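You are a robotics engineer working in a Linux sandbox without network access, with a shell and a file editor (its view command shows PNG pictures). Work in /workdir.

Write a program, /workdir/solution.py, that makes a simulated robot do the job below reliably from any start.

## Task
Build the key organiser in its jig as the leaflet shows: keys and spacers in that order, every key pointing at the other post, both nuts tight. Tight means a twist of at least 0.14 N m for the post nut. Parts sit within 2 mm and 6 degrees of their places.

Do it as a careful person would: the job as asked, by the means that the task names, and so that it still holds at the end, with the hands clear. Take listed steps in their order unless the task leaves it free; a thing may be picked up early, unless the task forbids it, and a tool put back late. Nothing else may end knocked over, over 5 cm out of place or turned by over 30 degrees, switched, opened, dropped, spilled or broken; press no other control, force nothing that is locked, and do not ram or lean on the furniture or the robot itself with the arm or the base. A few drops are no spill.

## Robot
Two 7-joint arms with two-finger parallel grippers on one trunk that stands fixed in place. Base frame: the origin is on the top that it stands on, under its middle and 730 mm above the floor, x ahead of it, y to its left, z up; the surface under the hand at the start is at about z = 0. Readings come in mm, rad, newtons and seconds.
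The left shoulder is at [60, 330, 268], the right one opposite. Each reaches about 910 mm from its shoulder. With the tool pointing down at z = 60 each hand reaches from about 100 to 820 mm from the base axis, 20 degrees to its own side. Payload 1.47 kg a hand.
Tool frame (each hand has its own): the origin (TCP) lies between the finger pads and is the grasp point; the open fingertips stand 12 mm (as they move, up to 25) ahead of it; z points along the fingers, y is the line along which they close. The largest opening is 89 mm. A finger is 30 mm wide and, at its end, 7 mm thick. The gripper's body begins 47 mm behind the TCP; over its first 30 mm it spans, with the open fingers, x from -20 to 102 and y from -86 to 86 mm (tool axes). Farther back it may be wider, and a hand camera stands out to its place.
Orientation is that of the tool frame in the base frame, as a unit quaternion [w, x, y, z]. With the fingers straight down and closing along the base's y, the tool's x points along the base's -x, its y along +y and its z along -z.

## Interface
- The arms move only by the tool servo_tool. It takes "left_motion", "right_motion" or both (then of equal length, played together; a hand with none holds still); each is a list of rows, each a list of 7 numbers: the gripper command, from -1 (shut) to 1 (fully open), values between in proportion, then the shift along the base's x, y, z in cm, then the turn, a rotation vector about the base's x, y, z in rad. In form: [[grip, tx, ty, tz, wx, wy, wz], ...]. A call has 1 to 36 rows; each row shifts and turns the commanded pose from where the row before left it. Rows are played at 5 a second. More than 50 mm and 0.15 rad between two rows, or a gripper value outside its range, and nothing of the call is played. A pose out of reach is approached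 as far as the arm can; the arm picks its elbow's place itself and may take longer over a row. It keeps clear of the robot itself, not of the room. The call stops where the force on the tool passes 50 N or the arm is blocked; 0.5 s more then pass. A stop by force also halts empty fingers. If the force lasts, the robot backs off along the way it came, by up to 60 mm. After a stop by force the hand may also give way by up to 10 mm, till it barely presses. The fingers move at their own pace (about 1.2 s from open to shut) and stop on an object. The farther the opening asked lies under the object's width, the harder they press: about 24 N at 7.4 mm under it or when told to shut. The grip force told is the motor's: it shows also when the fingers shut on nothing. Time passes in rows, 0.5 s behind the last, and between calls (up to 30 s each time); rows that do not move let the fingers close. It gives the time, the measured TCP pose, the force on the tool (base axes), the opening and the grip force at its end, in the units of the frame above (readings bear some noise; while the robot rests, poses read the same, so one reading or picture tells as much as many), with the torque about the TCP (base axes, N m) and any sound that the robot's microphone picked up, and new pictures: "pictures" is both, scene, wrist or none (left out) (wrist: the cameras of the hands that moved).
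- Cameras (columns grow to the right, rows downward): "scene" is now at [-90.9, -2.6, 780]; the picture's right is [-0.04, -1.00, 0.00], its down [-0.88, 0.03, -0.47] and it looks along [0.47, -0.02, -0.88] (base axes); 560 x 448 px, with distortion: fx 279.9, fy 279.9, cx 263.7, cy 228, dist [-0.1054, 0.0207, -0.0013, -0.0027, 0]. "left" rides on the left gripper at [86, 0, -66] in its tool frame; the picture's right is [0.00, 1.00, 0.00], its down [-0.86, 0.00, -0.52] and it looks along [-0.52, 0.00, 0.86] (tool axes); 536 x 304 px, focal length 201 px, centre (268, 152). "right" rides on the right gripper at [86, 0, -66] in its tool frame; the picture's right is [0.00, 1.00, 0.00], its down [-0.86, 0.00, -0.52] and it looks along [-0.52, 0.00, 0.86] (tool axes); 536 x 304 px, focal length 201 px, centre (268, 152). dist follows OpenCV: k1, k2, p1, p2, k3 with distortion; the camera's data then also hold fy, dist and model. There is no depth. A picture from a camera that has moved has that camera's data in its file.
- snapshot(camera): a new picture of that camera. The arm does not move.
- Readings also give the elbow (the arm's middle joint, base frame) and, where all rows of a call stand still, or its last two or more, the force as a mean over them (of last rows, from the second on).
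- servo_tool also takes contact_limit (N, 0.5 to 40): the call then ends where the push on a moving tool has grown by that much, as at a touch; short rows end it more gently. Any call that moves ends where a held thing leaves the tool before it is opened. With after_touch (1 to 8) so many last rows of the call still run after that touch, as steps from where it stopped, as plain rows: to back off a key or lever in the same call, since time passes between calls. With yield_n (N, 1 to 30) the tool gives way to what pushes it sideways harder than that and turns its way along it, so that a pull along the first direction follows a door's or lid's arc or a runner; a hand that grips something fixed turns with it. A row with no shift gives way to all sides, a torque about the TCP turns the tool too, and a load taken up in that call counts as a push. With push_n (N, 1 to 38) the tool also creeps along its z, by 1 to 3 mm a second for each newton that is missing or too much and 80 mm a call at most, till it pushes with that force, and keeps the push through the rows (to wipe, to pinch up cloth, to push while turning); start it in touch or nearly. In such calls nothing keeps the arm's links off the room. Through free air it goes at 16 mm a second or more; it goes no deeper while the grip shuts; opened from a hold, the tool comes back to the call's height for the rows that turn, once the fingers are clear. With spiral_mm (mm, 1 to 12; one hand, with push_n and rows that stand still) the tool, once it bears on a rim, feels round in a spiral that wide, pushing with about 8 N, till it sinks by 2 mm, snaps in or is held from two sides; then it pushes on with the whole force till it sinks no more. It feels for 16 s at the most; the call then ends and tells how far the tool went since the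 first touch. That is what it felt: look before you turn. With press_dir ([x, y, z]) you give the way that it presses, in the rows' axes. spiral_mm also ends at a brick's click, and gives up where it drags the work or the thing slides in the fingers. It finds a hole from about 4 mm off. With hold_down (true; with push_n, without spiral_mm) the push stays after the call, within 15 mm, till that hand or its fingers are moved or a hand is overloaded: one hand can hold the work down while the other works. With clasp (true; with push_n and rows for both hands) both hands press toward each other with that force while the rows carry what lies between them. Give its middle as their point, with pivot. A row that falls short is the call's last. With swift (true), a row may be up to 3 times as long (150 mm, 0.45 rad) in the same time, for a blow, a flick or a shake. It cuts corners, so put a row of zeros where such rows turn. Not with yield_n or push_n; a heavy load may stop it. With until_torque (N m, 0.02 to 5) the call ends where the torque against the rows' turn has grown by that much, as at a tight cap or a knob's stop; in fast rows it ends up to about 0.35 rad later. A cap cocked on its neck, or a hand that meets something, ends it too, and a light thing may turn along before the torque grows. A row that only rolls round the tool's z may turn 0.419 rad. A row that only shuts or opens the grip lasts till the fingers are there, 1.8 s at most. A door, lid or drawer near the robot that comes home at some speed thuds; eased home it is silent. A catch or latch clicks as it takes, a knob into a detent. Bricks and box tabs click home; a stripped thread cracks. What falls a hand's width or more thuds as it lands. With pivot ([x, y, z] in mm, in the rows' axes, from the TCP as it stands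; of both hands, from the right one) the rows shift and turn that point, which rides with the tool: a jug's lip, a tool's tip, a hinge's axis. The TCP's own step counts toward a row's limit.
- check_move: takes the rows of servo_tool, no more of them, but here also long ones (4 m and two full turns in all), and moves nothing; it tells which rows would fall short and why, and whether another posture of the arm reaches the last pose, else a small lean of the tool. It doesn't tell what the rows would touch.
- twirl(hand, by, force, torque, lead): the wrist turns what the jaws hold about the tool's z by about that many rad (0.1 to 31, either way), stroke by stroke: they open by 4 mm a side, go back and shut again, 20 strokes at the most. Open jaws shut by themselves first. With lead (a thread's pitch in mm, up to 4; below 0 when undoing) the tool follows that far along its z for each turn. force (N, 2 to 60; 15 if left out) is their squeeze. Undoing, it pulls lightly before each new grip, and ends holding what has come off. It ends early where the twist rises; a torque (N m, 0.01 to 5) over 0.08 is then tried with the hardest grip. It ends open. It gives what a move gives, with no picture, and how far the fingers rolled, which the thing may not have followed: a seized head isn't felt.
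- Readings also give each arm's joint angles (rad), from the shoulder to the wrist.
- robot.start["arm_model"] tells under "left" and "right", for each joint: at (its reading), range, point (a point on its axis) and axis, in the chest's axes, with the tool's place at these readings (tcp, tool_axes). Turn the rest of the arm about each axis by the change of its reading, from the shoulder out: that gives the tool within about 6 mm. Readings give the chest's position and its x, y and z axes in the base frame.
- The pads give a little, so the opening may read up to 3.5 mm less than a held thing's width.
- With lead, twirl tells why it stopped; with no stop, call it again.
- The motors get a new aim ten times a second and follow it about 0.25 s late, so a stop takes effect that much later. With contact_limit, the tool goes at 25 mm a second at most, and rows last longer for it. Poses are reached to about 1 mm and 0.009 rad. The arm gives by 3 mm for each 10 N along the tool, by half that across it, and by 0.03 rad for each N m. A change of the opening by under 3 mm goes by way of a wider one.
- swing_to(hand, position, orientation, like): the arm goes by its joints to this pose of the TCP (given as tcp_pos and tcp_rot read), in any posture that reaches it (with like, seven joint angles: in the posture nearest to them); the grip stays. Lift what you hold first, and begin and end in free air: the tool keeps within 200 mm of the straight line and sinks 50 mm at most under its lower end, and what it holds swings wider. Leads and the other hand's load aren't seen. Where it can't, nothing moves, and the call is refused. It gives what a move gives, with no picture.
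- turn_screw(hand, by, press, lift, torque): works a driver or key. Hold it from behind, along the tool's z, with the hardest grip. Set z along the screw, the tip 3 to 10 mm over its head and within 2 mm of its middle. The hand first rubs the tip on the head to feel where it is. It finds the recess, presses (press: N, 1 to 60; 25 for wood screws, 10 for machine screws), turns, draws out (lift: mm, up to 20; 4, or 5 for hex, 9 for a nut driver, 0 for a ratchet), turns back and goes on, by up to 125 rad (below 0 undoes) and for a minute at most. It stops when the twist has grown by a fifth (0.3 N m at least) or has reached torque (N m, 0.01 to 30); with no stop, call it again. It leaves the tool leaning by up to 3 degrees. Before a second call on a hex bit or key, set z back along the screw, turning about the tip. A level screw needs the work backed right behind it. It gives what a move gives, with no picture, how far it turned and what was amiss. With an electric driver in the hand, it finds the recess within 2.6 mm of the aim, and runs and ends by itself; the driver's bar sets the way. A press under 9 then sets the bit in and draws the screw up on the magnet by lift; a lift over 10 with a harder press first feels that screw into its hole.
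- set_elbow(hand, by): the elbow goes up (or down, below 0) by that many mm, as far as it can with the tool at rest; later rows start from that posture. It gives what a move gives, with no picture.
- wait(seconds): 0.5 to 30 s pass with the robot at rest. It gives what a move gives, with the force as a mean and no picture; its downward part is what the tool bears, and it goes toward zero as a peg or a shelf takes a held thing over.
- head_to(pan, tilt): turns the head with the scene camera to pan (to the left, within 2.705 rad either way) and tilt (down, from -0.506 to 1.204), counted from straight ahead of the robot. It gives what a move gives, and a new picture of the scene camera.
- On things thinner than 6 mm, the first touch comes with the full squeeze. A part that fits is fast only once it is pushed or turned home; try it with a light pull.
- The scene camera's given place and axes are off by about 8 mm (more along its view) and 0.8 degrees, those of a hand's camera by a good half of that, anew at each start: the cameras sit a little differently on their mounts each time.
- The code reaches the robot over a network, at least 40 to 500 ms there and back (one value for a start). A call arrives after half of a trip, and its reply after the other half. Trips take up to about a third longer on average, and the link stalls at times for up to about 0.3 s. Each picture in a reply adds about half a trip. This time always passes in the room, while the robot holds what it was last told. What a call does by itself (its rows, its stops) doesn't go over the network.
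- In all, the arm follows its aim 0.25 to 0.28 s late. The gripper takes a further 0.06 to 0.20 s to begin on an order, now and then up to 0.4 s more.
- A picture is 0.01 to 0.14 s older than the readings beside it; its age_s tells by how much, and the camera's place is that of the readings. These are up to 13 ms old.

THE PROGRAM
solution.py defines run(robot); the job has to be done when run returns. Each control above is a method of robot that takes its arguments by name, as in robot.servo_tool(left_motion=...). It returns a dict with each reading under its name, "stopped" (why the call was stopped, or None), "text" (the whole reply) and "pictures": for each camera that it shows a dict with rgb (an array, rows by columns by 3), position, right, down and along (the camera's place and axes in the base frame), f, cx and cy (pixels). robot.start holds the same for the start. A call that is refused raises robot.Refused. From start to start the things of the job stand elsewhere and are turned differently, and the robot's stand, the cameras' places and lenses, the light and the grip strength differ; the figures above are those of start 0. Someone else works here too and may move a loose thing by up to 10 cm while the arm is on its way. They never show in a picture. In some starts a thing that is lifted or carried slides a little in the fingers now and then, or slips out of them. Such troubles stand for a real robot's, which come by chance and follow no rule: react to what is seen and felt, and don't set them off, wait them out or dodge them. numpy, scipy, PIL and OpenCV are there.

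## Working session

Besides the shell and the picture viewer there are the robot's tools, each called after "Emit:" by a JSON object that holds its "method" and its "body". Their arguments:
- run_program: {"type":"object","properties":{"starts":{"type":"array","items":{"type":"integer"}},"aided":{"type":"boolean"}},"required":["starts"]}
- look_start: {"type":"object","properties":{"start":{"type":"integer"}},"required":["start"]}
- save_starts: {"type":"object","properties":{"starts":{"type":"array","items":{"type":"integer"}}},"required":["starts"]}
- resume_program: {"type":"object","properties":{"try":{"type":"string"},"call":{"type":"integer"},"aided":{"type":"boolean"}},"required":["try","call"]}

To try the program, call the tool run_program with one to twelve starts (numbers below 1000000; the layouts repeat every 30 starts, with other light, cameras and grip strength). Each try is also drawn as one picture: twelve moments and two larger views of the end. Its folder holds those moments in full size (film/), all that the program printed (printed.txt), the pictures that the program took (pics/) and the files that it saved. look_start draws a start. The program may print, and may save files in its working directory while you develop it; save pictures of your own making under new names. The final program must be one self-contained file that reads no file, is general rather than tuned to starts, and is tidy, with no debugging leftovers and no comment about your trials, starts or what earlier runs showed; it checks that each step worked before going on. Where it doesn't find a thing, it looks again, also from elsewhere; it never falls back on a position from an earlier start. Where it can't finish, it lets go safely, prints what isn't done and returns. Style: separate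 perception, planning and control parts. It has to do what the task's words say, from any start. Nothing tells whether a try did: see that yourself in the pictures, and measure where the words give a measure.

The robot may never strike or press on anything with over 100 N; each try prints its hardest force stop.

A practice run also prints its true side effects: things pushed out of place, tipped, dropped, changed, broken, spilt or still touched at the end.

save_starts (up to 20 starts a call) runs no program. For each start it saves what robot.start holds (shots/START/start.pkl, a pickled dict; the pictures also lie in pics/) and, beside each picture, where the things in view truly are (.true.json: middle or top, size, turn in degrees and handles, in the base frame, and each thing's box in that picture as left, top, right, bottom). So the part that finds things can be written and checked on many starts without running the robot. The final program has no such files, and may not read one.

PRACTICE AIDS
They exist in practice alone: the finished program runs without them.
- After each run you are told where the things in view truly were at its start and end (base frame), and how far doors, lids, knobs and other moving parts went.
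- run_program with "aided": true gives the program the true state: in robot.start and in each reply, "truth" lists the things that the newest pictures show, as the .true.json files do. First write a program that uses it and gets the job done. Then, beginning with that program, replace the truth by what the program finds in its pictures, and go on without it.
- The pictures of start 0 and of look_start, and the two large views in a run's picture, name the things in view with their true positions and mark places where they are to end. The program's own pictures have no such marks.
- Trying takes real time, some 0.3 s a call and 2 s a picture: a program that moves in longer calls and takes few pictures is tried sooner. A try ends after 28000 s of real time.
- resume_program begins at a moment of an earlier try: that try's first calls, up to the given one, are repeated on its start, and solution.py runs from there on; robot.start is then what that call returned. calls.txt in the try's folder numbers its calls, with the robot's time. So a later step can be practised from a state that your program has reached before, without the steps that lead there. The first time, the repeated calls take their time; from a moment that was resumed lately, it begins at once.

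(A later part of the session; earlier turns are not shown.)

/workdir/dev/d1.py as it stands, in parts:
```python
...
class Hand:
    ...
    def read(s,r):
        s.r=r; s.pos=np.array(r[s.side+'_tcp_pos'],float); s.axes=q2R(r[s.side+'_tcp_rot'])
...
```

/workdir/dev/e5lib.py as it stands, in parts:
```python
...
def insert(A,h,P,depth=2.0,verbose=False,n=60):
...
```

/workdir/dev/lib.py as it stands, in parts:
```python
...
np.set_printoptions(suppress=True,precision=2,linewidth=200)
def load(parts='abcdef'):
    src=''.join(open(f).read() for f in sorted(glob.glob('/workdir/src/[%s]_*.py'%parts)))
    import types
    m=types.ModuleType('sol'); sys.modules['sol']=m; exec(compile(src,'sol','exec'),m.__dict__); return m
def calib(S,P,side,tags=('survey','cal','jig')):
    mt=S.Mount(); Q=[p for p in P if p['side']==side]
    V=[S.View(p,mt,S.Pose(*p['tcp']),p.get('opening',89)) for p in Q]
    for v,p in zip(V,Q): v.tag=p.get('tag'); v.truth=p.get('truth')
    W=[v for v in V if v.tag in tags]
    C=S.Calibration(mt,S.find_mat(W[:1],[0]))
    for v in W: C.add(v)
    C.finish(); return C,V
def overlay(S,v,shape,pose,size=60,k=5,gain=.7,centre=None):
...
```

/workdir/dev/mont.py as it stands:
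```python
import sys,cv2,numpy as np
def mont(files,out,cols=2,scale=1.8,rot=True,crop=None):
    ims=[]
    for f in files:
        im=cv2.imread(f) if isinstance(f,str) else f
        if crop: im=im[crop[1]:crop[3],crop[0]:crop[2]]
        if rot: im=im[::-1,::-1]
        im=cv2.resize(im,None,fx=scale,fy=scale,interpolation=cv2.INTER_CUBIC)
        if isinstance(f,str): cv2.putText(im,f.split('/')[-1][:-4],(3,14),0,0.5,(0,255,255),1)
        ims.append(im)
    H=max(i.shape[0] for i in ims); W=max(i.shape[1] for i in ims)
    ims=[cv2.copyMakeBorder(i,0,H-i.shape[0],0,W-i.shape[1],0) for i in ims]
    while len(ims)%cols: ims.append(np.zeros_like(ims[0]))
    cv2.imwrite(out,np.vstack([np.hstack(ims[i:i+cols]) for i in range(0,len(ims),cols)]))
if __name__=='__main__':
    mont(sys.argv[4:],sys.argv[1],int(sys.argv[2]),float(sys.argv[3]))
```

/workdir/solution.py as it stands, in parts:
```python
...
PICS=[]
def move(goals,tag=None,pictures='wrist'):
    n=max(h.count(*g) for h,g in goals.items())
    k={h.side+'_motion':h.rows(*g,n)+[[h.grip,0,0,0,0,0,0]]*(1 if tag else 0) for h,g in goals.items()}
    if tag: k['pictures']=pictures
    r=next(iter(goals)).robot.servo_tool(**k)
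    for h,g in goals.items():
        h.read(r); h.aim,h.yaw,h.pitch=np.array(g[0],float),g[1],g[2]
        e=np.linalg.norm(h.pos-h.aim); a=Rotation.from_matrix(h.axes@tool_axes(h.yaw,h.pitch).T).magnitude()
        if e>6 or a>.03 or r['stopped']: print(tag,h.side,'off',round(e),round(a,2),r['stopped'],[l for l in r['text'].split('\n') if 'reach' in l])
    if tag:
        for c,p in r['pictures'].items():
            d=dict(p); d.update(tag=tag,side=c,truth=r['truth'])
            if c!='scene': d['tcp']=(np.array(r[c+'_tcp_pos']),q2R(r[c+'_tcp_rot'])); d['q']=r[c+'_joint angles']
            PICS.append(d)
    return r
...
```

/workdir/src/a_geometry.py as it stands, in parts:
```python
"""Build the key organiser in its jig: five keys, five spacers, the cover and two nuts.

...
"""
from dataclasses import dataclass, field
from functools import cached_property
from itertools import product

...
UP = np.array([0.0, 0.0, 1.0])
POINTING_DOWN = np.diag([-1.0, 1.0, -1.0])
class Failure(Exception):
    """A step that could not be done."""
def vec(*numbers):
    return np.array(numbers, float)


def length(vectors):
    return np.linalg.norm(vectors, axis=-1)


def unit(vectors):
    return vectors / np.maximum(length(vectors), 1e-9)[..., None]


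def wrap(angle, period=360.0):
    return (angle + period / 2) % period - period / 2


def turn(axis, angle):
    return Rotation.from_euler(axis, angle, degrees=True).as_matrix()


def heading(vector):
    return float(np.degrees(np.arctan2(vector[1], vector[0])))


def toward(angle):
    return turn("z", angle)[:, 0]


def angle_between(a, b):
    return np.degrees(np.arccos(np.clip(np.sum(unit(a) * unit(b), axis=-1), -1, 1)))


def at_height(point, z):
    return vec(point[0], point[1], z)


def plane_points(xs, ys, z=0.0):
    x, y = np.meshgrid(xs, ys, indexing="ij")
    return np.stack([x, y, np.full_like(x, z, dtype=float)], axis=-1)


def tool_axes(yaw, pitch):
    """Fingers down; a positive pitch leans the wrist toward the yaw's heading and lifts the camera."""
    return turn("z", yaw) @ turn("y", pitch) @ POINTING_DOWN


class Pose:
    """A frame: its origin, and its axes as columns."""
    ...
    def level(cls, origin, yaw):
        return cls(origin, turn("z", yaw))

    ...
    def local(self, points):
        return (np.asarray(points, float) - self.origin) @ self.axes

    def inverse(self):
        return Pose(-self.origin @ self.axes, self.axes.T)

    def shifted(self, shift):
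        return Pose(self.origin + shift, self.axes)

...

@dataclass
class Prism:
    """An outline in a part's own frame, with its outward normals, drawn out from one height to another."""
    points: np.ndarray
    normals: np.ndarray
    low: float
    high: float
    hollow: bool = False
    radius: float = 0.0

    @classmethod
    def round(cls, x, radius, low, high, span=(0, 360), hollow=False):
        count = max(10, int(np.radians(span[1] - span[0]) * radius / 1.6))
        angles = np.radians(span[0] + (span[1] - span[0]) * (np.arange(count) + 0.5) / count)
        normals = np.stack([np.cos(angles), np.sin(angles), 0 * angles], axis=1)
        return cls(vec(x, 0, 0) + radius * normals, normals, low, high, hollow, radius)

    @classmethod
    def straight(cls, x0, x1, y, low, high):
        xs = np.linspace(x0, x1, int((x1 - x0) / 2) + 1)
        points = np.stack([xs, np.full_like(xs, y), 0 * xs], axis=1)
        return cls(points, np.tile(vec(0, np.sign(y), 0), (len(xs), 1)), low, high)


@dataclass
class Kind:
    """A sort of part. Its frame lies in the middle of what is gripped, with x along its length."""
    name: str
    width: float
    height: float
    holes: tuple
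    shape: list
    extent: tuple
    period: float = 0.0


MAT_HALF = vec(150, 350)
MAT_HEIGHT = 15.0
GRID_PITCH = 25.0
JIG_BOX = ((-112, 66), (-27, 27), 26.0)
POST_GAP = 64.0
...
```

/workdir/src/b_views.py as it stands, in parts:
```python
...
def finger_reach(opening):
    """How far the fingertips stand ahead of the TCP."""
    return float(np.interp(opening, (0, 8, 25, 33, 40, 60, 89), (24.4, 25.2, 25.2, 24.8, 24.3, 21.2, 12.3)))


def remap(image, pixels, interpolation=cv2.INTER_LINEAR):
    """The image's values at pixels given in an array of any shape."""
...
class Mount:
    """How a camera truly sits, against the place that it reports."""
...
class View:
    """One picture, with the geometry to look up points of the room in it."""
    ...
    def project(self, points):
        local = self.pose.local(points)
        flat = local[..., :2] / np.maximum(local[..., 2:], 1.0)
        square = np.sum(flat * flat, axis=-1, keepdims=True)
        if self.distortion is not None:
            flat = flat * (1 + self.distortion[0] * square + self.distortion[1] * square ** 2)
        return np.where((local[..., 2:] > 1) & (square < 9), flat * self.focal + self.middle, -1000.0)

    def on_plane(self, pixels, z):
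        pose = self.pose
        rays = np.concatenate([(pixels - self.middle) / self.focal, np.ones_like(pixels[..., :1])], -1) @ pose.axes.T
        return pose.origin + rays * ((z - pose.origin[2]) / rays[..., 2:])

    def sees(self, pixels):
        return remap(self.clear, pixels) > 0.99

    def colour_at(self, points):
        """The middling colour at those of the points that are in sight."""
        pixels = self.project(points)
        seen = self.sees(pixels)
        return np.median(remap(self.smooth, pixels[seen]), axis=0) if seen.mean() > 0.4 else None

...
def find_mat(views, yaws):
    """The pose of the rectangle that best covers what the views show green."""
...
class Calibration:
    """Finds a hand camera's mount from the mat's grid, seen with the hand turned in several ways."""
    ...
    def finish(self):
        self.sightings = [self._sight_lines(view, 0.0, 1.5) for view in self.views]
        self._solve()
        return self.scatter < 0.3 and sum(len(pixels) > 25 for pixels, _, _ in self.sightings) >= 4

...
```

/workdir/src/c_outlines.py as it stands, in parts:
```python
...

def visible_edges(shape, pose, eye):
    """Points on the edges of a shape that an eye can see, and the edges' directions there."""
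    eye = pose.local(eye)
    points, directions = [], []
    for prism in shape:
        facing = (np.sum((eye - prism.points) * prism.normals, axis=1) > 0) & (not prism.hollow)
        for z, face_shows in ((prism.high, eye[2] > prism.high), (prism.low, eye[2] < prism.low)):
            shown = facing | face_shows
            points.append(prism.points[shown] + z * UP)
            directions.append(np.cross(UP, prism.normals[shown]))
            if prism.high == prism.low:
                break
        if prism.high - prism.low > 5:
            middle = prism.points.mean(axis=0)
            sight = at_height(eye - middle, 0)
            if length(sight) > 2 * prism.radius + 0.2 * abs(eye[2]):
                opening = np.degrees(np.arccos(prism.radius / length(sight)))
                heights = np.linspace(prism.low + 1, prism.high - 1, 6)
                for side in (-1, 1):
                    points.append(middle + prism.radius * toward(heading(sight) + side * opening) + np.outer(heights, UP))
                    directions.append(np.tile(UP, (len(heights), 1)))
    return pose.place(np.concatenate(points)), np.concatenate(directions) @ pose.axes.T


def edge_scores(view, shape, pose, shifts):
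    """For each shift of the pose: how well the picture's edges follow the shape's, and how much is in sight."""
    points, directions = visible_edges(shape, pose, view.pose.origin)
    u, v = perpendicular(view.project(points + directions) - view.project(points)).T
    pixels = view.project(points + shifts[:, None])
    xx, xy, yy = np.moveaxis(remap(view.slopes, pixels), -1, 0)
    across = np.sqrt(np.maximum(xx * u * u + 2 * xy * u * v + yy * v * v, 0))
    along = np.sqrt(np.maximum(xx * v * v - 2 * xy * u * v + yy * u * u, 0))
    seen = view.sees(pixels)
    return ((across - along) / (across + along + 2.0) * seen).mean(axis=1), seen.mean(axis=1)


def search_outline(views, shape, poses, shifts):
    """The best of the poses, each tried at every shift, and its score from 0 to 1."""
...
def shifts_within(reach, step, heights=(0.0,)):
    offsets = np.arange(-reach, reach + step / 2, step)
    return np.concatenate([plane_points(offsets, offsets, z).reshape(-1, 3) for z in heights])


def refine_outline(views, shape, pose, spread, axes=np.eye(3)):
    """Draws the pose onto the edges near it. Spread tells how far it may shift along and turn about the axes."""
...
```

```bash
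cd /workdir; python - <<'E'
s=open('src/a_geometry.py').read()
a=s.index('@dataclass\nclass Prism'); 
s=s[:a]+'''@dataclass
class Prism:
    """An outline in a part's own frame, with its outward normals, drawn out from one height to another."""
    points: np.ndarray
    normals: np.ndarray
    low: float
    high: float
    hollow: bool = False
    radius: float = 0.0

    @classmethod
    def round(cls, x, radius, low, high, span=(0, 360), hollow=False):
        count = max(10, int(np.radians(span[1] - span[0]) * radius / 1.6))
        angles = np.radians(span[0] + (span[1] - span[0]) * (np.arange(count) + 0.5) / count)
        normals = np.stack([np.cos(angles), np.sin(angles), 0 * angles], axis=1)
        return cls(vec(x, 0, 0) + radius * normals, normals, low, high, hollow, radius)

    @classmethod
    def straight(cls, x0, x1, y, low, high):
        xs = np.linspace(x0, x1, int((x1 - x0) / 1.6) + 1)
        points = np.stack([xs, np.full_like(xs, y), 0 * xs], axis=1)
        return cls(points, np.tile(vec(0, np.sign(y), 0), (len(xs), 1)), low, high)


@dataclass(eq=False)
class Kind:
    """A sort of part. Its frame lies in the middle of what is gripped, with x along its length."""
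    name: str
    width: float
    height: float
    hole: float
    shape: list
    extent: tuple
    period: float = 0.0


@dataclass(eq=False)
class Part:
    """A part as it was seen."""
    kind: Kind
    colour: str
    pose: Pose
    score: float = 0.0

    @property
    def name(self):
        return f"{self.colour} key" if self.kind is KEY else self.kind.name

    @property
    def spine(self):
        """Points along its middle line."""
        low, high = self.kind.extent
        half = self.kind.width / 2
        return self.pose.place([(x, 0, 0) for x in np.arange(min(low + half, 0), max(high - half, 0) + 8, 8)])


MAT_HALF = vec(150, 350)
MAT_HEIGHT = 15.0
GRID_PITCH = 25.0
POST_GAP = 64.0
POST_LENGTH = 30.8
BACK_HEIGHT = 23.4
LAYER = 4.0
THREAD_LEAD = 0.7

STRAP = ([Prism.straight(-34, 34, side, -1.7, 1.7) for side in (-16, 16)]
         + [Prism.round(34, 16, -1.7, 1.7, (-85, 85)), Prism.round(-34, 16, -1.7, 1.7, (95, 265))])
KEY_HEAD = [Prism.round(0, 12.5, -1.6, 1.6, (28, 332)), Prism.round(-3, 2.6, -2, 2, hollow=True)]
KEY_SPINE = [Prism.straight(15, 37, 4.5, -1, 1)]

KEY = Kind("key", 25.0, LAYER, -3.0, KEY_HEAD + KEY_SPINE, (-12.5, 42.0), 360.0)
SPACER = Kind("spacer", 23.0, LAYER, 0.0,
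              [Prism.round(0, 11.8, -1.6, 1.6), Prism.round(0, 2.6, -2, 2, hollow=True)], (-11.5, 11.5))
COVER = Kind("cover", 32.0, LAYER, 0.0,
             STRAP + [Prism.round(x, 2.6, -2, 2, hollow=True) for x in (-32, 32)], (-50.0, 50.0), 180.0)
NUT = Kind("nut", 19.5, 10.0, 0.0, [Prism.round(0, 9.85, -4.5, 4.5)], (-9.75, 9.75))

# The jig's frame lies midway between the tops of the posts, with x away from the ring.
BACK_SHAPE = [Prism(rim.points, rim.normals, -POST_LENGTH, -POST_LENGTH) for rim in STRAP]
POSTS_SHAPE = [Prism.round(x, 1.9, -7.5, -1.1) for x in (-POST_GAP / 2, POST_GAP / 2)]
JIG_EXTENT = ((-112, 66), (-27, 27))

# The leaflet's steps, from the bottom up: the key, and whether it goes on the post by the ring.
LEAFLET = (("red", False), ("blue", True), ("yellow", False), ("green", True), ("white", False))
'''
open('src/a_geometry.py','w').write(s)
s=open('src/c_outlines.py').read()
a=s.index('def visible_edges'); b=s.index('def edge_scores')
s=s[:a]+'''def visible_edges(shape, pose, eye):
    """Points on the edges of a shape that an eye can see, and the edges' directions there."""
    eye = pose.local(eye)
    points, directions = [], []
    for prism in shape:
        tall = prism.high - prism.low > 5
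        facing = (np.sum((eye - prism.points) * prism.normals, axis=1) > 0) & (not prism.hollow)
        for z, face_shows in ((prism.high, eye[2] > prism.high), (prism.low, eye[2] <= prism.low)):
            shown = facing | face_shows if tall else facing ^ face_shows
            points.append(prism.points[shown] + z * UP)
            directions.append(np.cross(UP, prism.normals[shown]))
        middle = prism.points.mean(axis=0)
        sight = at_height(eye - middle, 0)
        if tall and length(sight) > 2 * prism.radius + 0.2 * abs(eye[2]):
            opening = np.degrees(np.arccos(prism.radius / length(sight)))
            heights = np.outer(np.linspace(prism.low + 1, prism.high - 1, 6), UP)
            for side in (-1, 1):
                points.append(middle + prism.radius * toward(heading(sight) + side * opening) + heights)
                directions.append(np.tile(UP, (len(heights), 1)))
    return pose.place(np.concatenate(points)), np.concatenate(directions) @ pose.axes.T


'''+s[b:]
open('src/c_outlines.py','w').write(s)
E
cat > src/d_parts.py <<'E'


# ======================================================================================
# Perception: the jig and the parts
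# ======================================================================================

# Hues as the logarithm of a colour over the mat's colour, less its mean.
HUES = {"red": (0.88, -0.47, -0.40), "blue": (-0.15, -0.23, 0.38), "yellow": (0.64, 0.16, -0.80),
        "green": (-0.11, 0.17, -0.06), "grey": (0.18, -0.14, -0.04), "mat": (0.0, 0.0, 0.0),
        "leather": (0.69, -0.14, -0.55), "brass": (0.53, 0.02, -0.55)}
RING = np.array([toward(angle) for angle in range(0, 360, 20)])


def tint(view, colours):
    """The hue and the lightness of colours, both against the mat's."""
    ratio = np.log((colours + 1) / (view.mat_colour + 1))
    lightness = ratio.mean(axis=-1)
    return ratio - lightness[..., None], lightness


def has_hue(view, points, name, tolerance):
    pixels = view.project(points)
    return (length(tint(view, remap(view.smooth, pixels))[0] - HUES[name]) < tolerance) & view.sees(pixels)


def colour_name(view, pose):
    """The colour of the disc at this pose."""
    colour = view.colour_at(pose.place(7 * RING))
    if colour is None:
        return None
    hue, lightness = tint(view, colour)
    name = min(HUES, key=lambda name: length(hue - HUES[name]))
    if name == "grey":
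        return "black" if lightness < -0.1 else "white"
    return "yellow" if name == "brass" else name


def blade_heading(view, middle):
    """The way that a brass blade points from a key's head, and how surely."""
    headings = np.arange(0, 360, 3)
    blade = plane_points(np.arange(15, 38, 2.0), (-1.5, 0, 1.5)).reshape(-1, 3)
    beyond = plane_points(np.arange(20, 38, 2.0), (-8, 8)).reshape(-1, 3)
    share = [np.array([has_hue(view, Pose.level(middle, yaw).place(points), "brass", 0.26).mean() for yaw in headings])
             for points in (blade, beyond)]
    scores = ndimage.gaussian_filter1d(share[0] - 0.5 * share[1], 1.5, mode="wrap")
    return float(headings[scores.argmax()]), scores.max()


def local_peaks(scores, least, radius):
    return zip(*np.nonzero((scores == ndimage.maximum_filter(scores, 2 * radius + 1)) & (scores > least)))


def find_parts(view, room):
    """The loose parts in a view from above, roughly placed."""
    cell, eye = 1.5, view.pose.origin
    reach = 1.15 * (eye[2] - MAT_HEIGHT)
    points = plane_points(*(np.arange(middle - reach, middle + reach, cell) for middle in eye[:2]))
    points[..., 2] = room.floor(points) + 9
    open_view = (view.sees(view.project(points)) & (length((points - eye)[..., :2]) < reach)
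                 & room.in_sight(points, eye))

    def roundness(radius):
        scores, middle = np.zeros(open_view.shape), view.on_plane(view.middle, MAT_HEIGHT)
        total, seen = edge_scores(view, [Prism.round(0, radius, 0, 0)], Pose(middle), points[open_view] - middle)
        scores[open_view] = total / np.maximum(seen, 0.8)
        return scores

    parts, discs = find_covers(view, room, points, open_view), roundness(12.2)
    for place in local_peaks(discs, 0.2, 6):
        pose, colour = Pose(points[place]), colour_name(view, Pose(points[place]))
        yaw, sureness = blade_heading(view, pose.origin)
        if colour == "black" and is_plain(view, pose):
            parts.append(Part(SPACER, colour, pose, discs[place]))
        elif colour in dict(LEAFLET) and sureness > 0.35:
            parts.append(Part(KEY, colour, Pose.level(pose.origin, yaw), discs[place]))

    shine = gleam(view, points, cell) * open_view
    nuts = ndimage.maximum_filter(roundness(9.85), 5) * open_view + np.minimum(shine, 0.6)
    grey = ndimage.uniform_filter(has_hue(view, points, "grey", 0.11).astype(float), 7) > 0.6
    for place in local_peaks(ndimage.gaussian_filter(nuts * grey, 1.5), 0.2, 8):
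        if all(length((part.spine - points[place])[:, :2]).min() > 17 for part in parts):
            parts.append(Part(NUT, "steel", Pose(points[place]), nuts[place]))
    return [part for part in parts if not room.is_fixture(part)]


def is_plain(view, pose):
    """Whether the disc is evenly dark, as a spacer is and a nut that mirrors its surroundings is not."""
    lightness = tint(view, remap(view.smooth, view.project(pose.place(np.r_[6 * RING, 8.5 * RING]))))[1]
    return np.percentile(lightness, 90) - np.percentile(lightness, 10) < 0.45


def gleam(view, points, cell):
    """How much each point stands out as a bright spot; lines and edges don't."""
    pixels = view.project(points)
    lightness = np.log(remap(view.rgb.min(axis=2), pixels) + 10)
    width = 3.5 / cell
    rows, columns = np.gradient(ndimage.gaussian_filter(lightness, width))
    (a, b), c = np.gradient(rows), np.gradient(columns, axis=1)
    weaker_bend = -(a + c) / 2 - np.hypot((a - c) / 2, b)
    return 4 * width ** 2 * np.maximum(weaker_bend, 0) * ndimage.binary_erosion(view.sees(pixels), iterations=3)


def find_covers(view, room, points, open_view):
    leather = has_hue(view, points, "leather", 0.16) & open_view & ~room.on_jig(points, 6)
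    labels, count = ndimage.label(ndimage.binary_opening(ndimage.binary_closing(leather, iterations=2), iterations=3))
    covers = []
    for label in range(1, count + 1):
        patch = points[labels == label]
        if len(patch) > 500:
            along = np.linalg.eigh(np.cov(patch[:, :2].T))[1][:, 1]
            poses = [Pose.level(patch.mean(axis=0), heading(along) + change) for change in (-4, 0, 4)]
            pose, score = search_outline([view], COVER.shape, poses, shifts_within(15, 1.5))
            covers += [Part(COVER, "leather", pose, score)] * int(score > 0.2)
    return covers


def find_jig(views, mat):
    """The jig's frame, from views of the empty back. Its x points away from the ring."""
    top = mat.origin[2] + BACK_HEIGHT + POST_LENGTH
    points = mat.place(plane_points(np.arange(-60, 60, 2.0), np.arange(-140, 140, 2.0), BACK_HEIGHT))
    off_mat = np.median([np.where(view.sees(view.project(points)), 1 - remap(view.green, view.project(points)), 0)
                         for view in views], axis=0) > 0.5
    labels, _ = ndimage.label(off_mat)
    block = points[labels == np.bincount(labels[off_mat], minlength=1).argmax()]
    along = heading(np.linalg.eigh(np.cov(block[:, :2].T))[1][:, 1])
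    poses = [Pose.level(at_height(block.mean(axis=0), top), along + change) for change in (-4, -2, 0, 2, 4)]
    jig, _ = search_outline(views, BACK_SHAPE + POSTS_SHAPE, poses, shifts_within(36, 1.5))
    jig, score = refine_outline(views, BACK_SHAPE + POSTS_SHAPE, jig, (3, 3, 0, 0, 0, 3))
    jig, _ = refine_outline(views, POSTS_SHAPE, jig, (1, 1, 0, 0, 0, 1))
    ring_side = jig.local(block.mean(axis=0))[0]
    return Pose.level(jig.origin, jig.yaw + 180 * (ring_side > 0)) if score > 0.2 else None


def along_sight(view, point, heights):
    """Shifts of a point that change its height but not where the view shows it."""
    ray = point - view.pose.origin
    return np.outer(heights, ray / ray[2])


def measure_flat(views, part):
    """The exact pose of a key, a spacer or the cover, from a view from above and others."""
    kind, above = part.kind, views[0]
    turns = (-4, -2, 0, 2, 4) if kind.period else (0,)
    poses = [Pose.level(part.pose.origin, part.pose.yaw + change) for change in turns]
    if kind is KEY:
        poses += [pose @ Pose(axes=turn("x", 180)) for pose in poses]
    pose, _ = search_outline([above], kind.shape, poses, shifts_within(4, 0.5))
    pose, _ = search_outline(views, kind.shape, [pose], along_sight(above, pose.origin, np.arange(-26, 27, 0.5)))
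    pose, _ = refine_outline(views, kind.shape, pose, (3, 3, 3, 0, 0, 4 * bool(kind.period)))
    score = min(search_outline([view], kind.shape, [pose], np.zeros((1, 3)))[1] for view in views)
    return Part(kind, part.colour, pose, score)


def measure_nut(views, part, room):
    """The exact pose of a nut, with its z from the hole toward the cap."""
    spots = part.pose.origin + shifts_within(12, 1.0)
    floors = np.unique(room.floor(spots).round(1))
    fits = []
    for floor in floors:
        standing = Pose(at_height(part.pose.origin, floor + 5))
        lying = [Pose(at_height(part.pose.origin, floor + 9.75), turn("z", yaw) @ turn("y", 90))
                 for yaw in range(0, 180, 10)]
        for poses, spread in (([standing], (3, 3, 0, 0, 0, 0)), (lying, (3, 3, 0, 0, 0, 8))):
            pose, _ = search_outline(views, NUT.shape, poses, shifts_within(12, 1.0))
            fits.append(refine_outline(views, NUT.shape, pose, spread))
    pose, score = max(fits, key=lambda fit: fit[1])
    flipped = pose @ Pose(axes=turn("x", 180))
    hole_up, hole_down = hole_darkness(views, pose), hole_darkness(views, flipped)
    if hole_up is None or hole_down is None:
        turned_over = hole_up > 0.2 if hole_down is None else hole_down < 0.2
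    else:
        turned_over = hole_up > hole_down
    return Part(NUT, part.colour, flipped if turned_over else pose, score)


def hole_darkness(views, pose):
    """How much darker the middle of the nut's upper face is than all around it; None where no view shows that face."""
    values = []
    for view in views:
        if angle_between(view.pose.origin - pose.origin, pose.axes[:, 2]) < 68:
            face = shifts_within(1.0, 0.5, (4.7,))[:, None]
            middle, around = (np.log(remap(view.rgb.mean(axis=2), view.project(pose.place(face + radius * RING))) + 8)
                              for radius in (0.8, 5.0))
            if view.sees(view.project(pose.place(face + 5 * RING))).all():
                values.append((np.percentile(around, 20, axis=1) - middle.mean(axis=1)).max())
    return np.mean(sorted(values)[-2:]) if values else None


def measure_held(view, kind, expected):
    """The pose of a held part in the tool's frame, taking its depth between the fingers as expected."""
    tool = view.tool
    turns = np.arange(-6, 7, 2) if kind.period else (0,)
    poses = [tool @ Pose(expected.origin, turn("z", change) @ expected.axes) for change in turns]
    pose, _ = search_outline([view], kind.shape, poses, np.outer(np.arange(-8, 8.1, 0.4), tool.axes[:, 0]))
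    pose, score = refine_outline([view], kind.shape, pose, (3, 0.3, 0, 0, 0, 4 * bool(kind.period)), tool.axes)
    return tool.inverse() @ pose, score
E
cat > src/e_planning.py <<'E'


# ======================================================================================
# Planning
# ======================================================================================

BASES = {"left": vec(60, 330, 0), "right": vec(60, -330, 0)}
BASE_RADIUS = 68.0


class Room:
    """What is known of the table: the mat, the jig, the loose parts and the rests that they lay on."""

    def __init__(self, mat):
        self.mat, self.jig = mat, None
        self.parts, self.rests = [], []
        self.stack_height = 0.0

    def on_mat(self, points, margin=0.0):
        return np.all(np.abs(self.mat.local(points)[..., :2]) < MAT_HALF + margin, axis=-1)

    def on_jig(self, points, margin=0.0):
        x, y, _ = np.moveaxis(self.jig.local(points), -1, 0)
        (x0, x1), (y0, y1) = JIG_EXTENT
        return (x > x0 - margin) & (x < x1 + margin) & (y > y0 - margin) & (y < y1 + margin)

    def floor(self, points, margin=0.0):
        """The height of what a part would lie on."""
        top = self.mat.origin[2]
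        return np.select([self.on_jig(points, margin), self.on_mat(points, margin)],
                         [top + BACK_HEIGHT, top], top - MAT_HEIGHT)

    def in_sight(self, points, eye):
        """Whether the points lie on the working part of the table, and neither arm's column hides them."""
        x = self.mat.local(points)[..., 0]
        seen = (x < MAT_HALF[0] + 25) & (points[..., 0] > 50)
        ray = (eye - points)[..., :2]
        for base in BASES.values():
            offset = (base - points)[..., :2]
            share = np.clip(np.sum(offset * ray, axis=-1) / np.maximum(np.sum(ray * ray, axis=-1), 1e-6), 0, 1)
            seen &= length(offset - share[..., None] * ray) > BASE_RADIUS + 8
        return seen

    def is_fixture(self, part):
        """Whether what was seen is the stack on a post, or the ring."""
        spots = self.jig.place([(x, 0, 0) for x in (-POST_GAP / 2, POST_GAP / 2, -82)])
        return length((spots - part.pose.origin)[:, :2]).min() < 13
E
cat > /tmp/t6.py <<'E'
import sys,time,cv2; sys.path.insert(0,'dev')
from lib import *
from mont import mont
S=load('abcde'); ims=[]
for s,B in ((2,(350,46,0)),(13,(350,46,0)),(25,(350,-54,0))):
    P=pickle.load(open(f'runs/011_start{s}/pics.pkl','rb')); B=np.array(B)
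    for side in ('left','right'):
        C,V=calib(S,P,side); W=[v for v in V if v.tag=='jig' and abs(v.tool.origin[1]-B[1])<50]
        room=S.Room(C.mat); t=time.time(); room.jig=S.find_jig(W,C.mat); print(s,side,room.jig.origin-B,round(room.jig.yaw,1),round(time.time()-t,1))
        for v in V:
            if v.tag in('survey','front'):
                t=time.time(); F=S.find_parts(v,room)
                print('   ',v.tag,round(time.time()-t,1),'; '.join(f"{p.name} {np.round(p.pose.origin-B).astype(int)[:2]} {p.pose.yaw:.0f} {p.score:.2f}" for p in F))
        if side=='right':
            N=[v for v in V if v.tag=='nut']; 
            for k in (0,3):
                g=N[k].pose.origin*[1,1,0]+[3,-4,10]; t=time.time()
                n=S.measure_nut(N[k:k+3],S.Part(S.NUT,'',S.Pose(g)),room)
                print('   nut',n.pose.origin,n.pose.axes[:,2],round(n.score,2),S.hole_darkness(N[k:k+3],n.pose),S.hole_darkness(N[k:k+3],n.pose@S.Pose(axes=S.turn('x',180))),round(time.time()-t,1))
                ims+=[overlay(S,v,S.NUT.shape,n.pose,48,5) for v in N[k:k+3]]
mont(ims,'view/a.png',6,1,rot=False)
E
python /tmp/t6.py
```

```text
2 left [-4.66  0.17 68.63] 90.0 1.2
    survey 1.5 cover [-96  -2] 89 0.76; green key [-61 298] -87 0.45; yellow key [-17  58] -99 0.21; yellow key [-14 -50] 105 0.21; white key [  1 247] -90 0.71; yellow key [  5 -50] 75 0.21; yellow key [11 58] -84 0.20; yellow key [ 61 198] -90 0.73
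    front 1.0 cover [-94  -2] 91 0.77; blue key [-59 197] -87 0.68; white key [  2 248] -90 0.68
2 right [-5.42  0.6  69.56] 90.1 0.8
    survey 1.9 cover [-97   2] 88 0.75; yellow key [-22 -96] 96 0.24; spacer [  -1 -273] 0 0.58; spacer [  -1 -217] 0 0.57; yellow key [ 11 -60] 93 0.22; spacer [  59 -246] 0 0.51; spacer [  61 -190] 0 0.52; nut [-187 -199] 0 1.03; nut [-161 -271] 0 0.77
    front 0.9 cover [-95   1] 92 0.79; nut [-192 -199] 0 0.95; nut [-155 -271] 0 0.78
   nut [ 159.44 -153.18    5.4 ] [0. 0. 1.] 0.33 -0.3619039 None 0.4
   nut [ 194.74 -224.24   10.15] [1.   0.01 0.  ] 0.23 0.002055645 None 0.9
13 left [-4.59  0.59 68.9 ] 89.9 1.1
    survey 1.7 cover [-96  -1] 91 0.76; blue key [-61 198] -84 0.62; green key [-61 298] -84 0.42; yellow key [-17  64] -96 0.21; yellow key [ -4 -57] 54 0.32; white key [  1 247] -87 0.70; yellow key [11 58] -84 0.21; yellow key [ 61 198] -87 0.73; nut [164 100] 0 0.33
    front 1.3 cover [-95  -1] 91 0.76; blue key [-58 197] -90 0.65; spacer [-52 265] 0 0.21; white key [  2 248] -90 0.66
13 right [-5.08  0.46 69.45] 90.0 0.6
    survey 1.7 cover [-96   1] 89 0.77; spacer [   0 -271] 0 0.52; spacer [   0 -217] 0 0.54; yellow key [ 12 -61] 93 0.22; spacer [  60 -244] 0 0.46; spacer [  60 -190] 0 0.49; nut [-168 -274] 0 0.78; nut [-105 -175] 0 1.14
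    front 0.8 cover [-94   2] 91 0.79; nut [-162 -274] 0 0.91; nut [-108 -175] 0 1.27
   nut [ 245.21 -128.96   20.2 ] [0. 0. 1.] 0.53 -0.40907526 None 0.4
   nut [ 186.96 -227.55    9.95] [-1.    0.03 -0.  ] 0.32 None 0.5517485 0.8
25 left [-4.64  0.65 68.94] 90.0 1.0
    survey 1.4 cover [-96  -1] 91 0.78; green key [-61 299] -84 0.53; yellow key [-18  59] -99 0.21; yellow key [ -4 -56] 57 0.30; white key [  0 248] -87 0.76; yellow key [11 59] -87 0.24; yellow key [ 60 197] -90 0.75
    front 1.2 cover [-94  -1] 89 0.77; blue key [-59 198] -90 0.69; white key [  1 249] -90 0.70
25 right [-5.25  0.58 69.69] 90.0 0.8
    survey 1.8 cover [-96   2] 89 0.80; spacer [   1 -272] 0 0.61; spacer [   1 -217] 0 0.59; yellow key [ 11 -59] 93 0.23; spacer [  61 -245] 0 0.55; spacer [  61 -190] 0 0.57; nut [-182 -238] 0 0.78; nut [-113 -196] 0 1.14
    front 1.0 cover [-94   1] 91 0.81; nut [-182 -236] 0 1.03; nut [-116 -197] 0 1.29
   nut [ 236.06 -250.38   20.5 ] [0. 0. 1.] 0.52 -0.39325166 None 0.5
   nut [ 166.52 -292.34    5.5 ] [ 0. -0. -1.] 0.67 None 1.1313773 0.5
```

View /workdir/view/a.png

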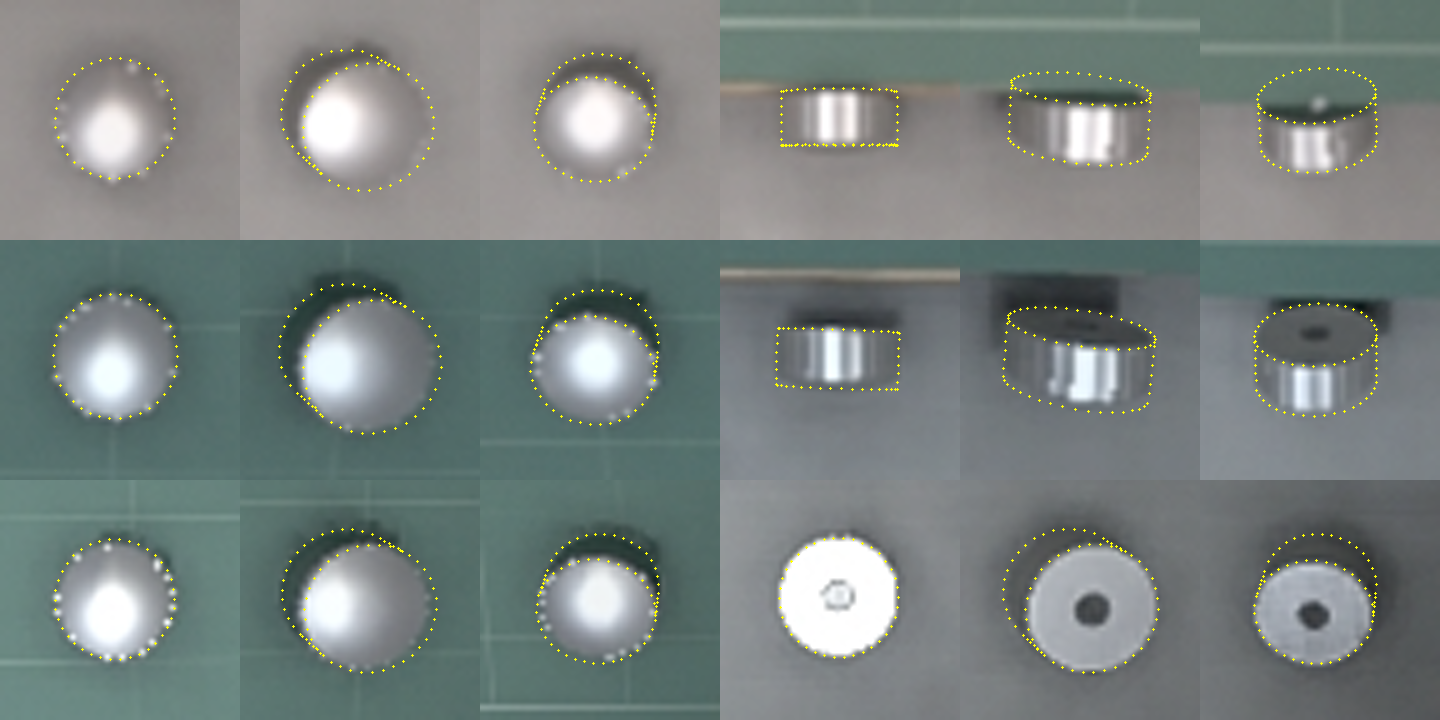

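```bash
cd /workdir; wc -l src/*; python - <<'E'
import pickle
st=pickle.load(open('shots/0/start.pkl','rb')); print(st['text'][:900])
E
grep -rh -m2 -i "fall short\|out of reach" runs/*/printed.txt | cut -c1-500 | head -8
```

```text
  189 src/a_geometry.py
  205 src/b_views.py
   97 src/c_outlines.py
  196 src/d_parts.py
   47 src/e_planning.py
  734 total
time: 0.0
left_tcp_pos: [467.5, 250.1, 294.8]
left_tcp_rot: [0.0, 0.0, 1.0, 0.0]
left_force: [-0.2, -0.1, -0.2]
left_ft_torque: [0.01, 0.04, -0.02]
left_grip_width: 88.8
left_finger_force: 0.0
left_joint angles: [1.286, -0.396, -0.932, 2.065, -0.323, 1.333, -2.669]
left_elbow: [77.4, 423.3, 550.3]
right_tcp_pos: [353.8, -168.0, 347.6]
right_tcp_rot: [0.0, 0.0, 1.0, 0.0]
right_force: [0.1, 0.0, 0.6]
right_ft_torque: [-0.01, 0.01, -0.02]
right_grip_width: 88.9
right_finger_force: 0.1
right_joint angles: [1.098, -0.546, -0.435, 2.147, -0.222, 1.501, -2.405]
right_elbow: [28.0, -435.8, 544.5]
chest position: [-0.1, 0.0, 268.0]
chest axes: [[1.0, 0.0, 0.0], [0.0, 1.0, 0.0], [0.0, 0.0, 1.0]]
head pan, tilt: [-0.038, 1.082]
right hand out of reach, approached as far as the arm can: row 2 (row 2: joint 2, 4 at its end (1 is at the shoulder); short by 32.0 mm and 0.0 rad)
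{'stopped': None, 'text': "right hand would fall short: row 1 (row 1: the arm would meet the robot's body; short by 180.0 mm and 0.0 rad; no clear posture reaches the last pose from here; it does with the tool turned by [-0.367, 0.367, 0.0] rad about the base axes)", 'right hand would fall short': "row 1 (row 1: the arm would meet the robot's body; short by 180.0 mm and 0.0 rad; no clear posture reaches the last pose from here; it does with the tool turned by [-0.367, 0.367, 0.0] rad about the b
right hand would fall short: row 1 (row 1: the arm would meet the robot's body; short by 89.0 mm and 0.471 rad; no clear posture reaches the last pose from here)
cal left off 1 0.78 None ['right hand out of reach, approached as far as the arm can: row 1 (row 1: joint 2, 7 at its end (1 is at the shoulder); short by 1.0 mm and 0.052 rad)']
cal right off 1 0.84 None ['right hand out of reach, approached as far as the arm can: row 1 (row 1: joint 2, 7 at its end (1 is at the shoulder); short by 1.0 mm and 0.052 rad)']
```

```bash
cd /workdir; python - <<'E'
s=open('src/a_geometry.py').read()
s=s.replace("""    score: float = 0.0

    @property
    def name""","""    score: float = 0.0
    doubtful: bool = False

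    @property
    def name""")
s=s.replace("from dataclasses import dataclass, field","from dataclasses import dataclass, replace")
open('src/a_geometry.py','w').write(s)
s=open('src/d_parts.py').read()
s=s.replace('''def has_hue(view, points, name, tolerance):
    pixels = view.project(points)
    return (length(tint(view, remap(view.smooth, pixels))[0] - HUES[name]) < tolerance) & view.sees(pixels)
''','''def has_hue(view, points, name, tolerance, rather_than="mat"):
    pixels = view.project(points)
    hue, _ = tint(view, remap(view.smooth, pixels))
    return (length(hue - HUES[name]) < np.minimum(tolerance, length(hue - HUES[rather_than]))) & view.sees(pixels)
''')
s=s.replace('''    name = min(HUES, key=lambda name: length(hue - HUES[name]))
    if name == "grey":
        return "black" if lightness < -0.1 else "white"
    return "yellow" if name == "brass" else name
''','''    name = min(HUES, key=lambda name: length(hue - HUES[name]))
    if name == "grey":
        return "black" if lightness < -0.1 else "white"
    return "yellow" if name == "brass" and hue[2] < -0.6 else name
''')
s=s.replace('''    share = [np.array([has_hue(view, Pose.level(middle, yaw).place(points), "brass", 0.26).mean() for yaw in headings])
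             for points in (blade, beyond)]
''','''    share = [has_hue(view, np.array([Pose.level(middle, yaw).place(points) for yaw in headings]),
                     "brass", 0.35, rather_than="leather").mean(axis=1) for points in (blade, beyond)]
''')
s=s.replace("local_peaks(discs, 0.2, 6)","local_peaks(discs, 0.25, 6)")
a=s.index('    flipped = pose @ Pose(axes=turn("x", 180))\n    hole_up'); b=s.index('def measure_held')
s=s[:a]+'''    flipped = pose @ Pose(axes=turn("x", 180))
    above, below = (hole_darkness(views, trial, room) for trial in (pose, flipped))
    turned_over = (0.2 if above is None else above) > (0.2 if below is None else below)
    return Part(NUT, part.colour, flipped if turned_over else pose, score, above is None and below is None)


def hole_darkness(views, pose, room):
    """How much darker the middle of the nut's upper face is than all around it; None where no view shows it."""
    values = []
    face = shifts_within(1.0, 0.5, (4.7,))[:, None]
    for view in views:
        sight = unit(view.pose.origin - pose.origin)
        ray = pose.place(4.7 * UP) + np.outer(np.arange(1, 40), sight) - 3 * UP
        middle, around = (view.project(pose.place(face + radius * RING)) for radius in (0.8, 5.0))
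        if (angle_between(sight, pose.axes[:, 2]) < 68 and view.sees(around).all()
                and np.all(ray[:, 2] > room.floor(ray))):
            middle, around = (np.log(remap(view.rgb.mean(axis=2), pixels) + 8) for pixels in (middle, around))
            values.append((np.percentile(around, 20, axis=1) - middle.mean(axis=1)).max())
    return np.mean(sorted(values)[-2:]) if values else None


'''+s[b:]
s+='''

def measure_on_post(view, kind, seat):
    """How high a part sits over its seat, and how well its outline shows there."""
    shape = KEY_HEAD if kind is KEY else kind.shape
    pose, score = search_outline([view], shape, [seat], shifts_within(0.5, 0.5, np.arange(-1.5, 9, 0.5)))
    return pose.origin[2] - seat.origin[2], score


def measure_key_turn(view, seat):
    """How far the topmost key is turned about its post from its seat, seen across its straight back."""
    changes = np.arange(-40, 40.1, 0.5)
    inside, outside = (plane_points(np.arange(17, 37, 1.5), ys, 1.0).reshape(-1, 3) for ys in ((2.5, 3.5), (5.5, 6.5)))
    scores = []
    for change in changes:
        pivot = seat.place((KEY.hole, 0, 0))
        pose = Pose(pivot, turn("z", change) @ seat.axes) @ Pose((-KEY.hole, 0, 0))
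        brass = [has_hue(view, pose.place(points), "brass", 0.35, "leather").mean() for points in (inside, outside)]
        scores.append(edge_scores(view, KEY_SPINE, pose, np.zeros((1, 3)))[0][0] + 0.5 * (brass[0] - brass[1]))
    scores = ndimage.gaussian_filter1d(scores, 1.5)
    return changes[scores.argmax()], scores.max()
'''
open('src/d_parts.py','w').write(s)
E
cat > src/e_planning.py <<'E'


# ======================================================================================
# Planning
# ======================================================================================

BASES = {"left": vec(60, 330, 0), "right": vec(60, -330, 0)}
WINDING = {"left": 1, "right": -1}
BASE_RADIUS = 68.0
TRAVEL_HEIGHT = 114.0
CAMERA_DOWN = 31.0
FULLY_OPEN = 89.0


@dataclass
class Aim:
    """A pose of the tool. Its yaw is not wrapped, so it also tells how the wrist is wound."""
    position: np.ndarray
    yaw: float
    pitch: float = 0.0

    @property
    def pose(self):
        return Pose(self.position, tool_axes(self.yaw, self.pitch))

    def raised(self, by):
        return replace(self, position=self.position + by * UP)

    def lifted(self):
        return self.raised(max(TRAVEL_HEIGHT - self.position[2], 0))


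@dataclass
class Grasp:
    """Where to grip a part and how wide to open for it; for a nut, also the pitch to set it down with."""
    aim: Aim
    opening: float
    release_pitch: float = None


class Room:
    """What is known of the table: the mat, the jig, the loose parts and the rests that they lay on."""

    def __init__(self, mat):
        self.mat, self.jig = mat, None
        self.parts, self.rests = [], []
        self.stack_height = 0.0

    def post(self, by_ring):
        return self.jig.place((POST_GAP * (0.5 - by_ring), 0, 0))

    def on_mat(self, points, margin=0.0):
        return np.all(np.abs(self.mat.local(points)[..., :2]) < MAT_HALF + margin, axis=-1)

    def on_jig(self, points, margin=0.0):
        x, y, _ = np.moveaxis(self.jig.local(points), -1, 0)
        (x0, x1), (y0, y1) = JIG_EXTENT
        return (x > x0 - margin) & (x < x1 + margin) & (y > y0 - margin) & (y < y1 + margin)

    def floor(self, points, margin=0.0):
        """The height of what a part would lie on."""
        top = self.mat.origin[2]
        return np.select([self.on_jig(points, margin), self.on_mat(points, margin)],
                         [top + BACK_HEIGHT, top], top - MAT_HEIGHT)

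    def top(self, points, without=None, margin=1.2):
        """The height of all that stands on the table. The leaflet leans back from behind the mat."""
        def near(spots, radius):
            return length(points[..., None, :2] - np.array(spots)[:, :2]).min(axis=-1) < radius + margin

        top = np.maximum(self.floor(points, margin), 1.5 * (self.mat.local(points)[..., 0] - MAT_HALF[0] - 15))
        back = self.jig.origin[2] - POST_LENGTH
        things = [(self.jig.place([(x, 0, 0) for x in range(-34, 35, 4)]), 16, back + self.stack_height),
                  ([self.post(False), self.post(True)], 4, self.jig.origin[2])]
        things += [(rest.spine, 7, self.mat.origin[2] + 8.5) for rest in self.rests
                   if without is None or length((rest.pose.origin - without.pose.origin)[:2]) > 5]
        things += [(part.spine, part.kind.width / 2 + 1, self.floor(part.pose.origin) + (20 if part.kind is NUT else 13))
                   for part in self.parts if without is None or length((part.pose.origin - without.pose.origin)[:2]) > 12]
        for spots, radius, height in things:
            top = np.where(near(spots, radius), np.maximum(top, height), top)
        return top

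    def clearance(self, aim, opening, without=None):
        points = aim.pose.place(hand_points(opening))
        return float((points[:, 2] - self.top(points, without)).min())

    def in_sight(self, points, eye):
        """Whether the points lie on the working part of the table, and neither arm's column hides them."""
        x = self.mat.local(points)[..., 0]
        seen = (x < MAT_HALF[0] + 18) & (points[..., 0] > 50)
        ray = (eye - points)[..., :2]
        for base in BASES.values():
            offset = (base - points)[..., :2]
            share = np.clip(np.sum(offset * ray, axis=-1) / np.maximum(np.sum(ray * ray, axis=-1), 1e-6), 0, 1)
            seen &= length(offset - share[..., None] * ray) > BASE_RADIUS + 8
        return seen

    def is_fixture(self, part):
        """Whether what was seen is the stack on a post, or the ring."""
        spots = self.jig.place([(x, 0, 0) for x in (-POST_GAP / 2, POST_GAP / 2, -82)])
        return length((spots - part.pose.origin)[:, :2]).min() < 13

    def update(self, view, found):
        """Takes over what a view from above shows, and keeps what it could not show."""
        eye = view.pose.origin

        def replaced(part):
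            shown = (view.sees(view.project(part.pose.origin + 24 * RING)).all()
                     and length((part.pose.origin - eye)[:2]) < eye[2] - MAT_HEIGHT - 20
                     and self.in_sight(part.pose.origin, eye))
            return shown or any(length((other.pose.origin - part.pose.origin)[:2]) < 15 for other in found)

        self.parts = [part for part in self.parts if not replaced(part)] + found

    def forget(self, part):
        self.parts = [other for other in self.parts if length((other.pose.origin - part.pose.origin)[:2]) > 12]

    def free_spots(self, side):
        """Places on the mat with room all round, the handiest first."""
        spots = self.mat.place(plane_points(np.arange(-110, 91, 20.0), np.arange(-300, 301, 20.0)).reshape(-1, 3))
        around = spots[:, None] + np.concatenate([radius * RING for radius in (0, 12, 24, 36, 46)])
        spots = spots[np.all(self.top(around) < self.mat.origin[2] + 1, axis=1)]
        cost = np.abs(length(spots - BASES[side]) - 340) + 0.8 * self.mat.local(spots)[:, 0]
        return spots[np.argsort(cost)]


def hand_points(opening):
    """Points on the fingers, the gripper's body and the wrist, in the tool's frame."""
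    tip = finger_reach(opening)
    fingers = [(x, side * (opening / 2 + share * thickness), tip - back)
               for x, side, share, (back, thickness) in product(np.linspace(-15, 15, 7), (-1, 1), (0, 0.5, 1),
                                                                ((0, 7), (8, 7), (16, 11), (30, 14), (45, 24)))]
    body = list(product(np.linspace(-20, 102, 7), np.linspace(-86, 86, 9), (-47, -77)))
    wrist = [46 * spoke - back * UP for spoke, back in product(RING[::2], (77, 110, 150, 200, 250))]
    return np.array(fingers + body + wrist)


def outward(side, position):
    return heading(position - BASES[side])


def wound(side, position, yaw, pitch=0.0):
    """The aim with this yaw within the wrist's range, which ends where the camera faces the arm's own base."""
    winding = (WINDING[side] * (yaw - outward(side, position))) % 360
    leans_on_table = pitch > 40 and 115 < winding < 245
    if 14 < winding < 346 and not leans_on_table:
        return Aim(np.array(position, float), outward(side, position) + WINDING[side] * winding, pitch)
    return None


def holding(side, point_in_tool, target, yaw, pitch=0.0):
    """The aim that brings a point of the tool to a target."""
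    return wound(side, target - tool_axes(yaw, pitch) @ point_in_tool, yaw, pitch)


def viewpoint(side, room, eye, yaw):
    """The aim that has the camera look straight down from this place, or from as much higher as keeps it clear."""
    aim = holding(side, CAMERA_IN_TOOL, eye, yaw, CAMERA_DOWN)
    return aim and aim.raised(max(0.0, 16 - room.clearance(aim, FULLY_OPEN)))


def usual_yaws(side, position):
    return [outward(side, position) + WINDING[side] * winding for winding in (90, 50, 30, 130, 180, 270, 320)]


def flat_yaws(side, part):
    """The yaws to grip a flat part with; a key's blade is best turned toward the camera."""
    if part.kind is KEY:
        return [part.pose.yaw + 180, part.pose.yaw]
    if part.kind is COVER:
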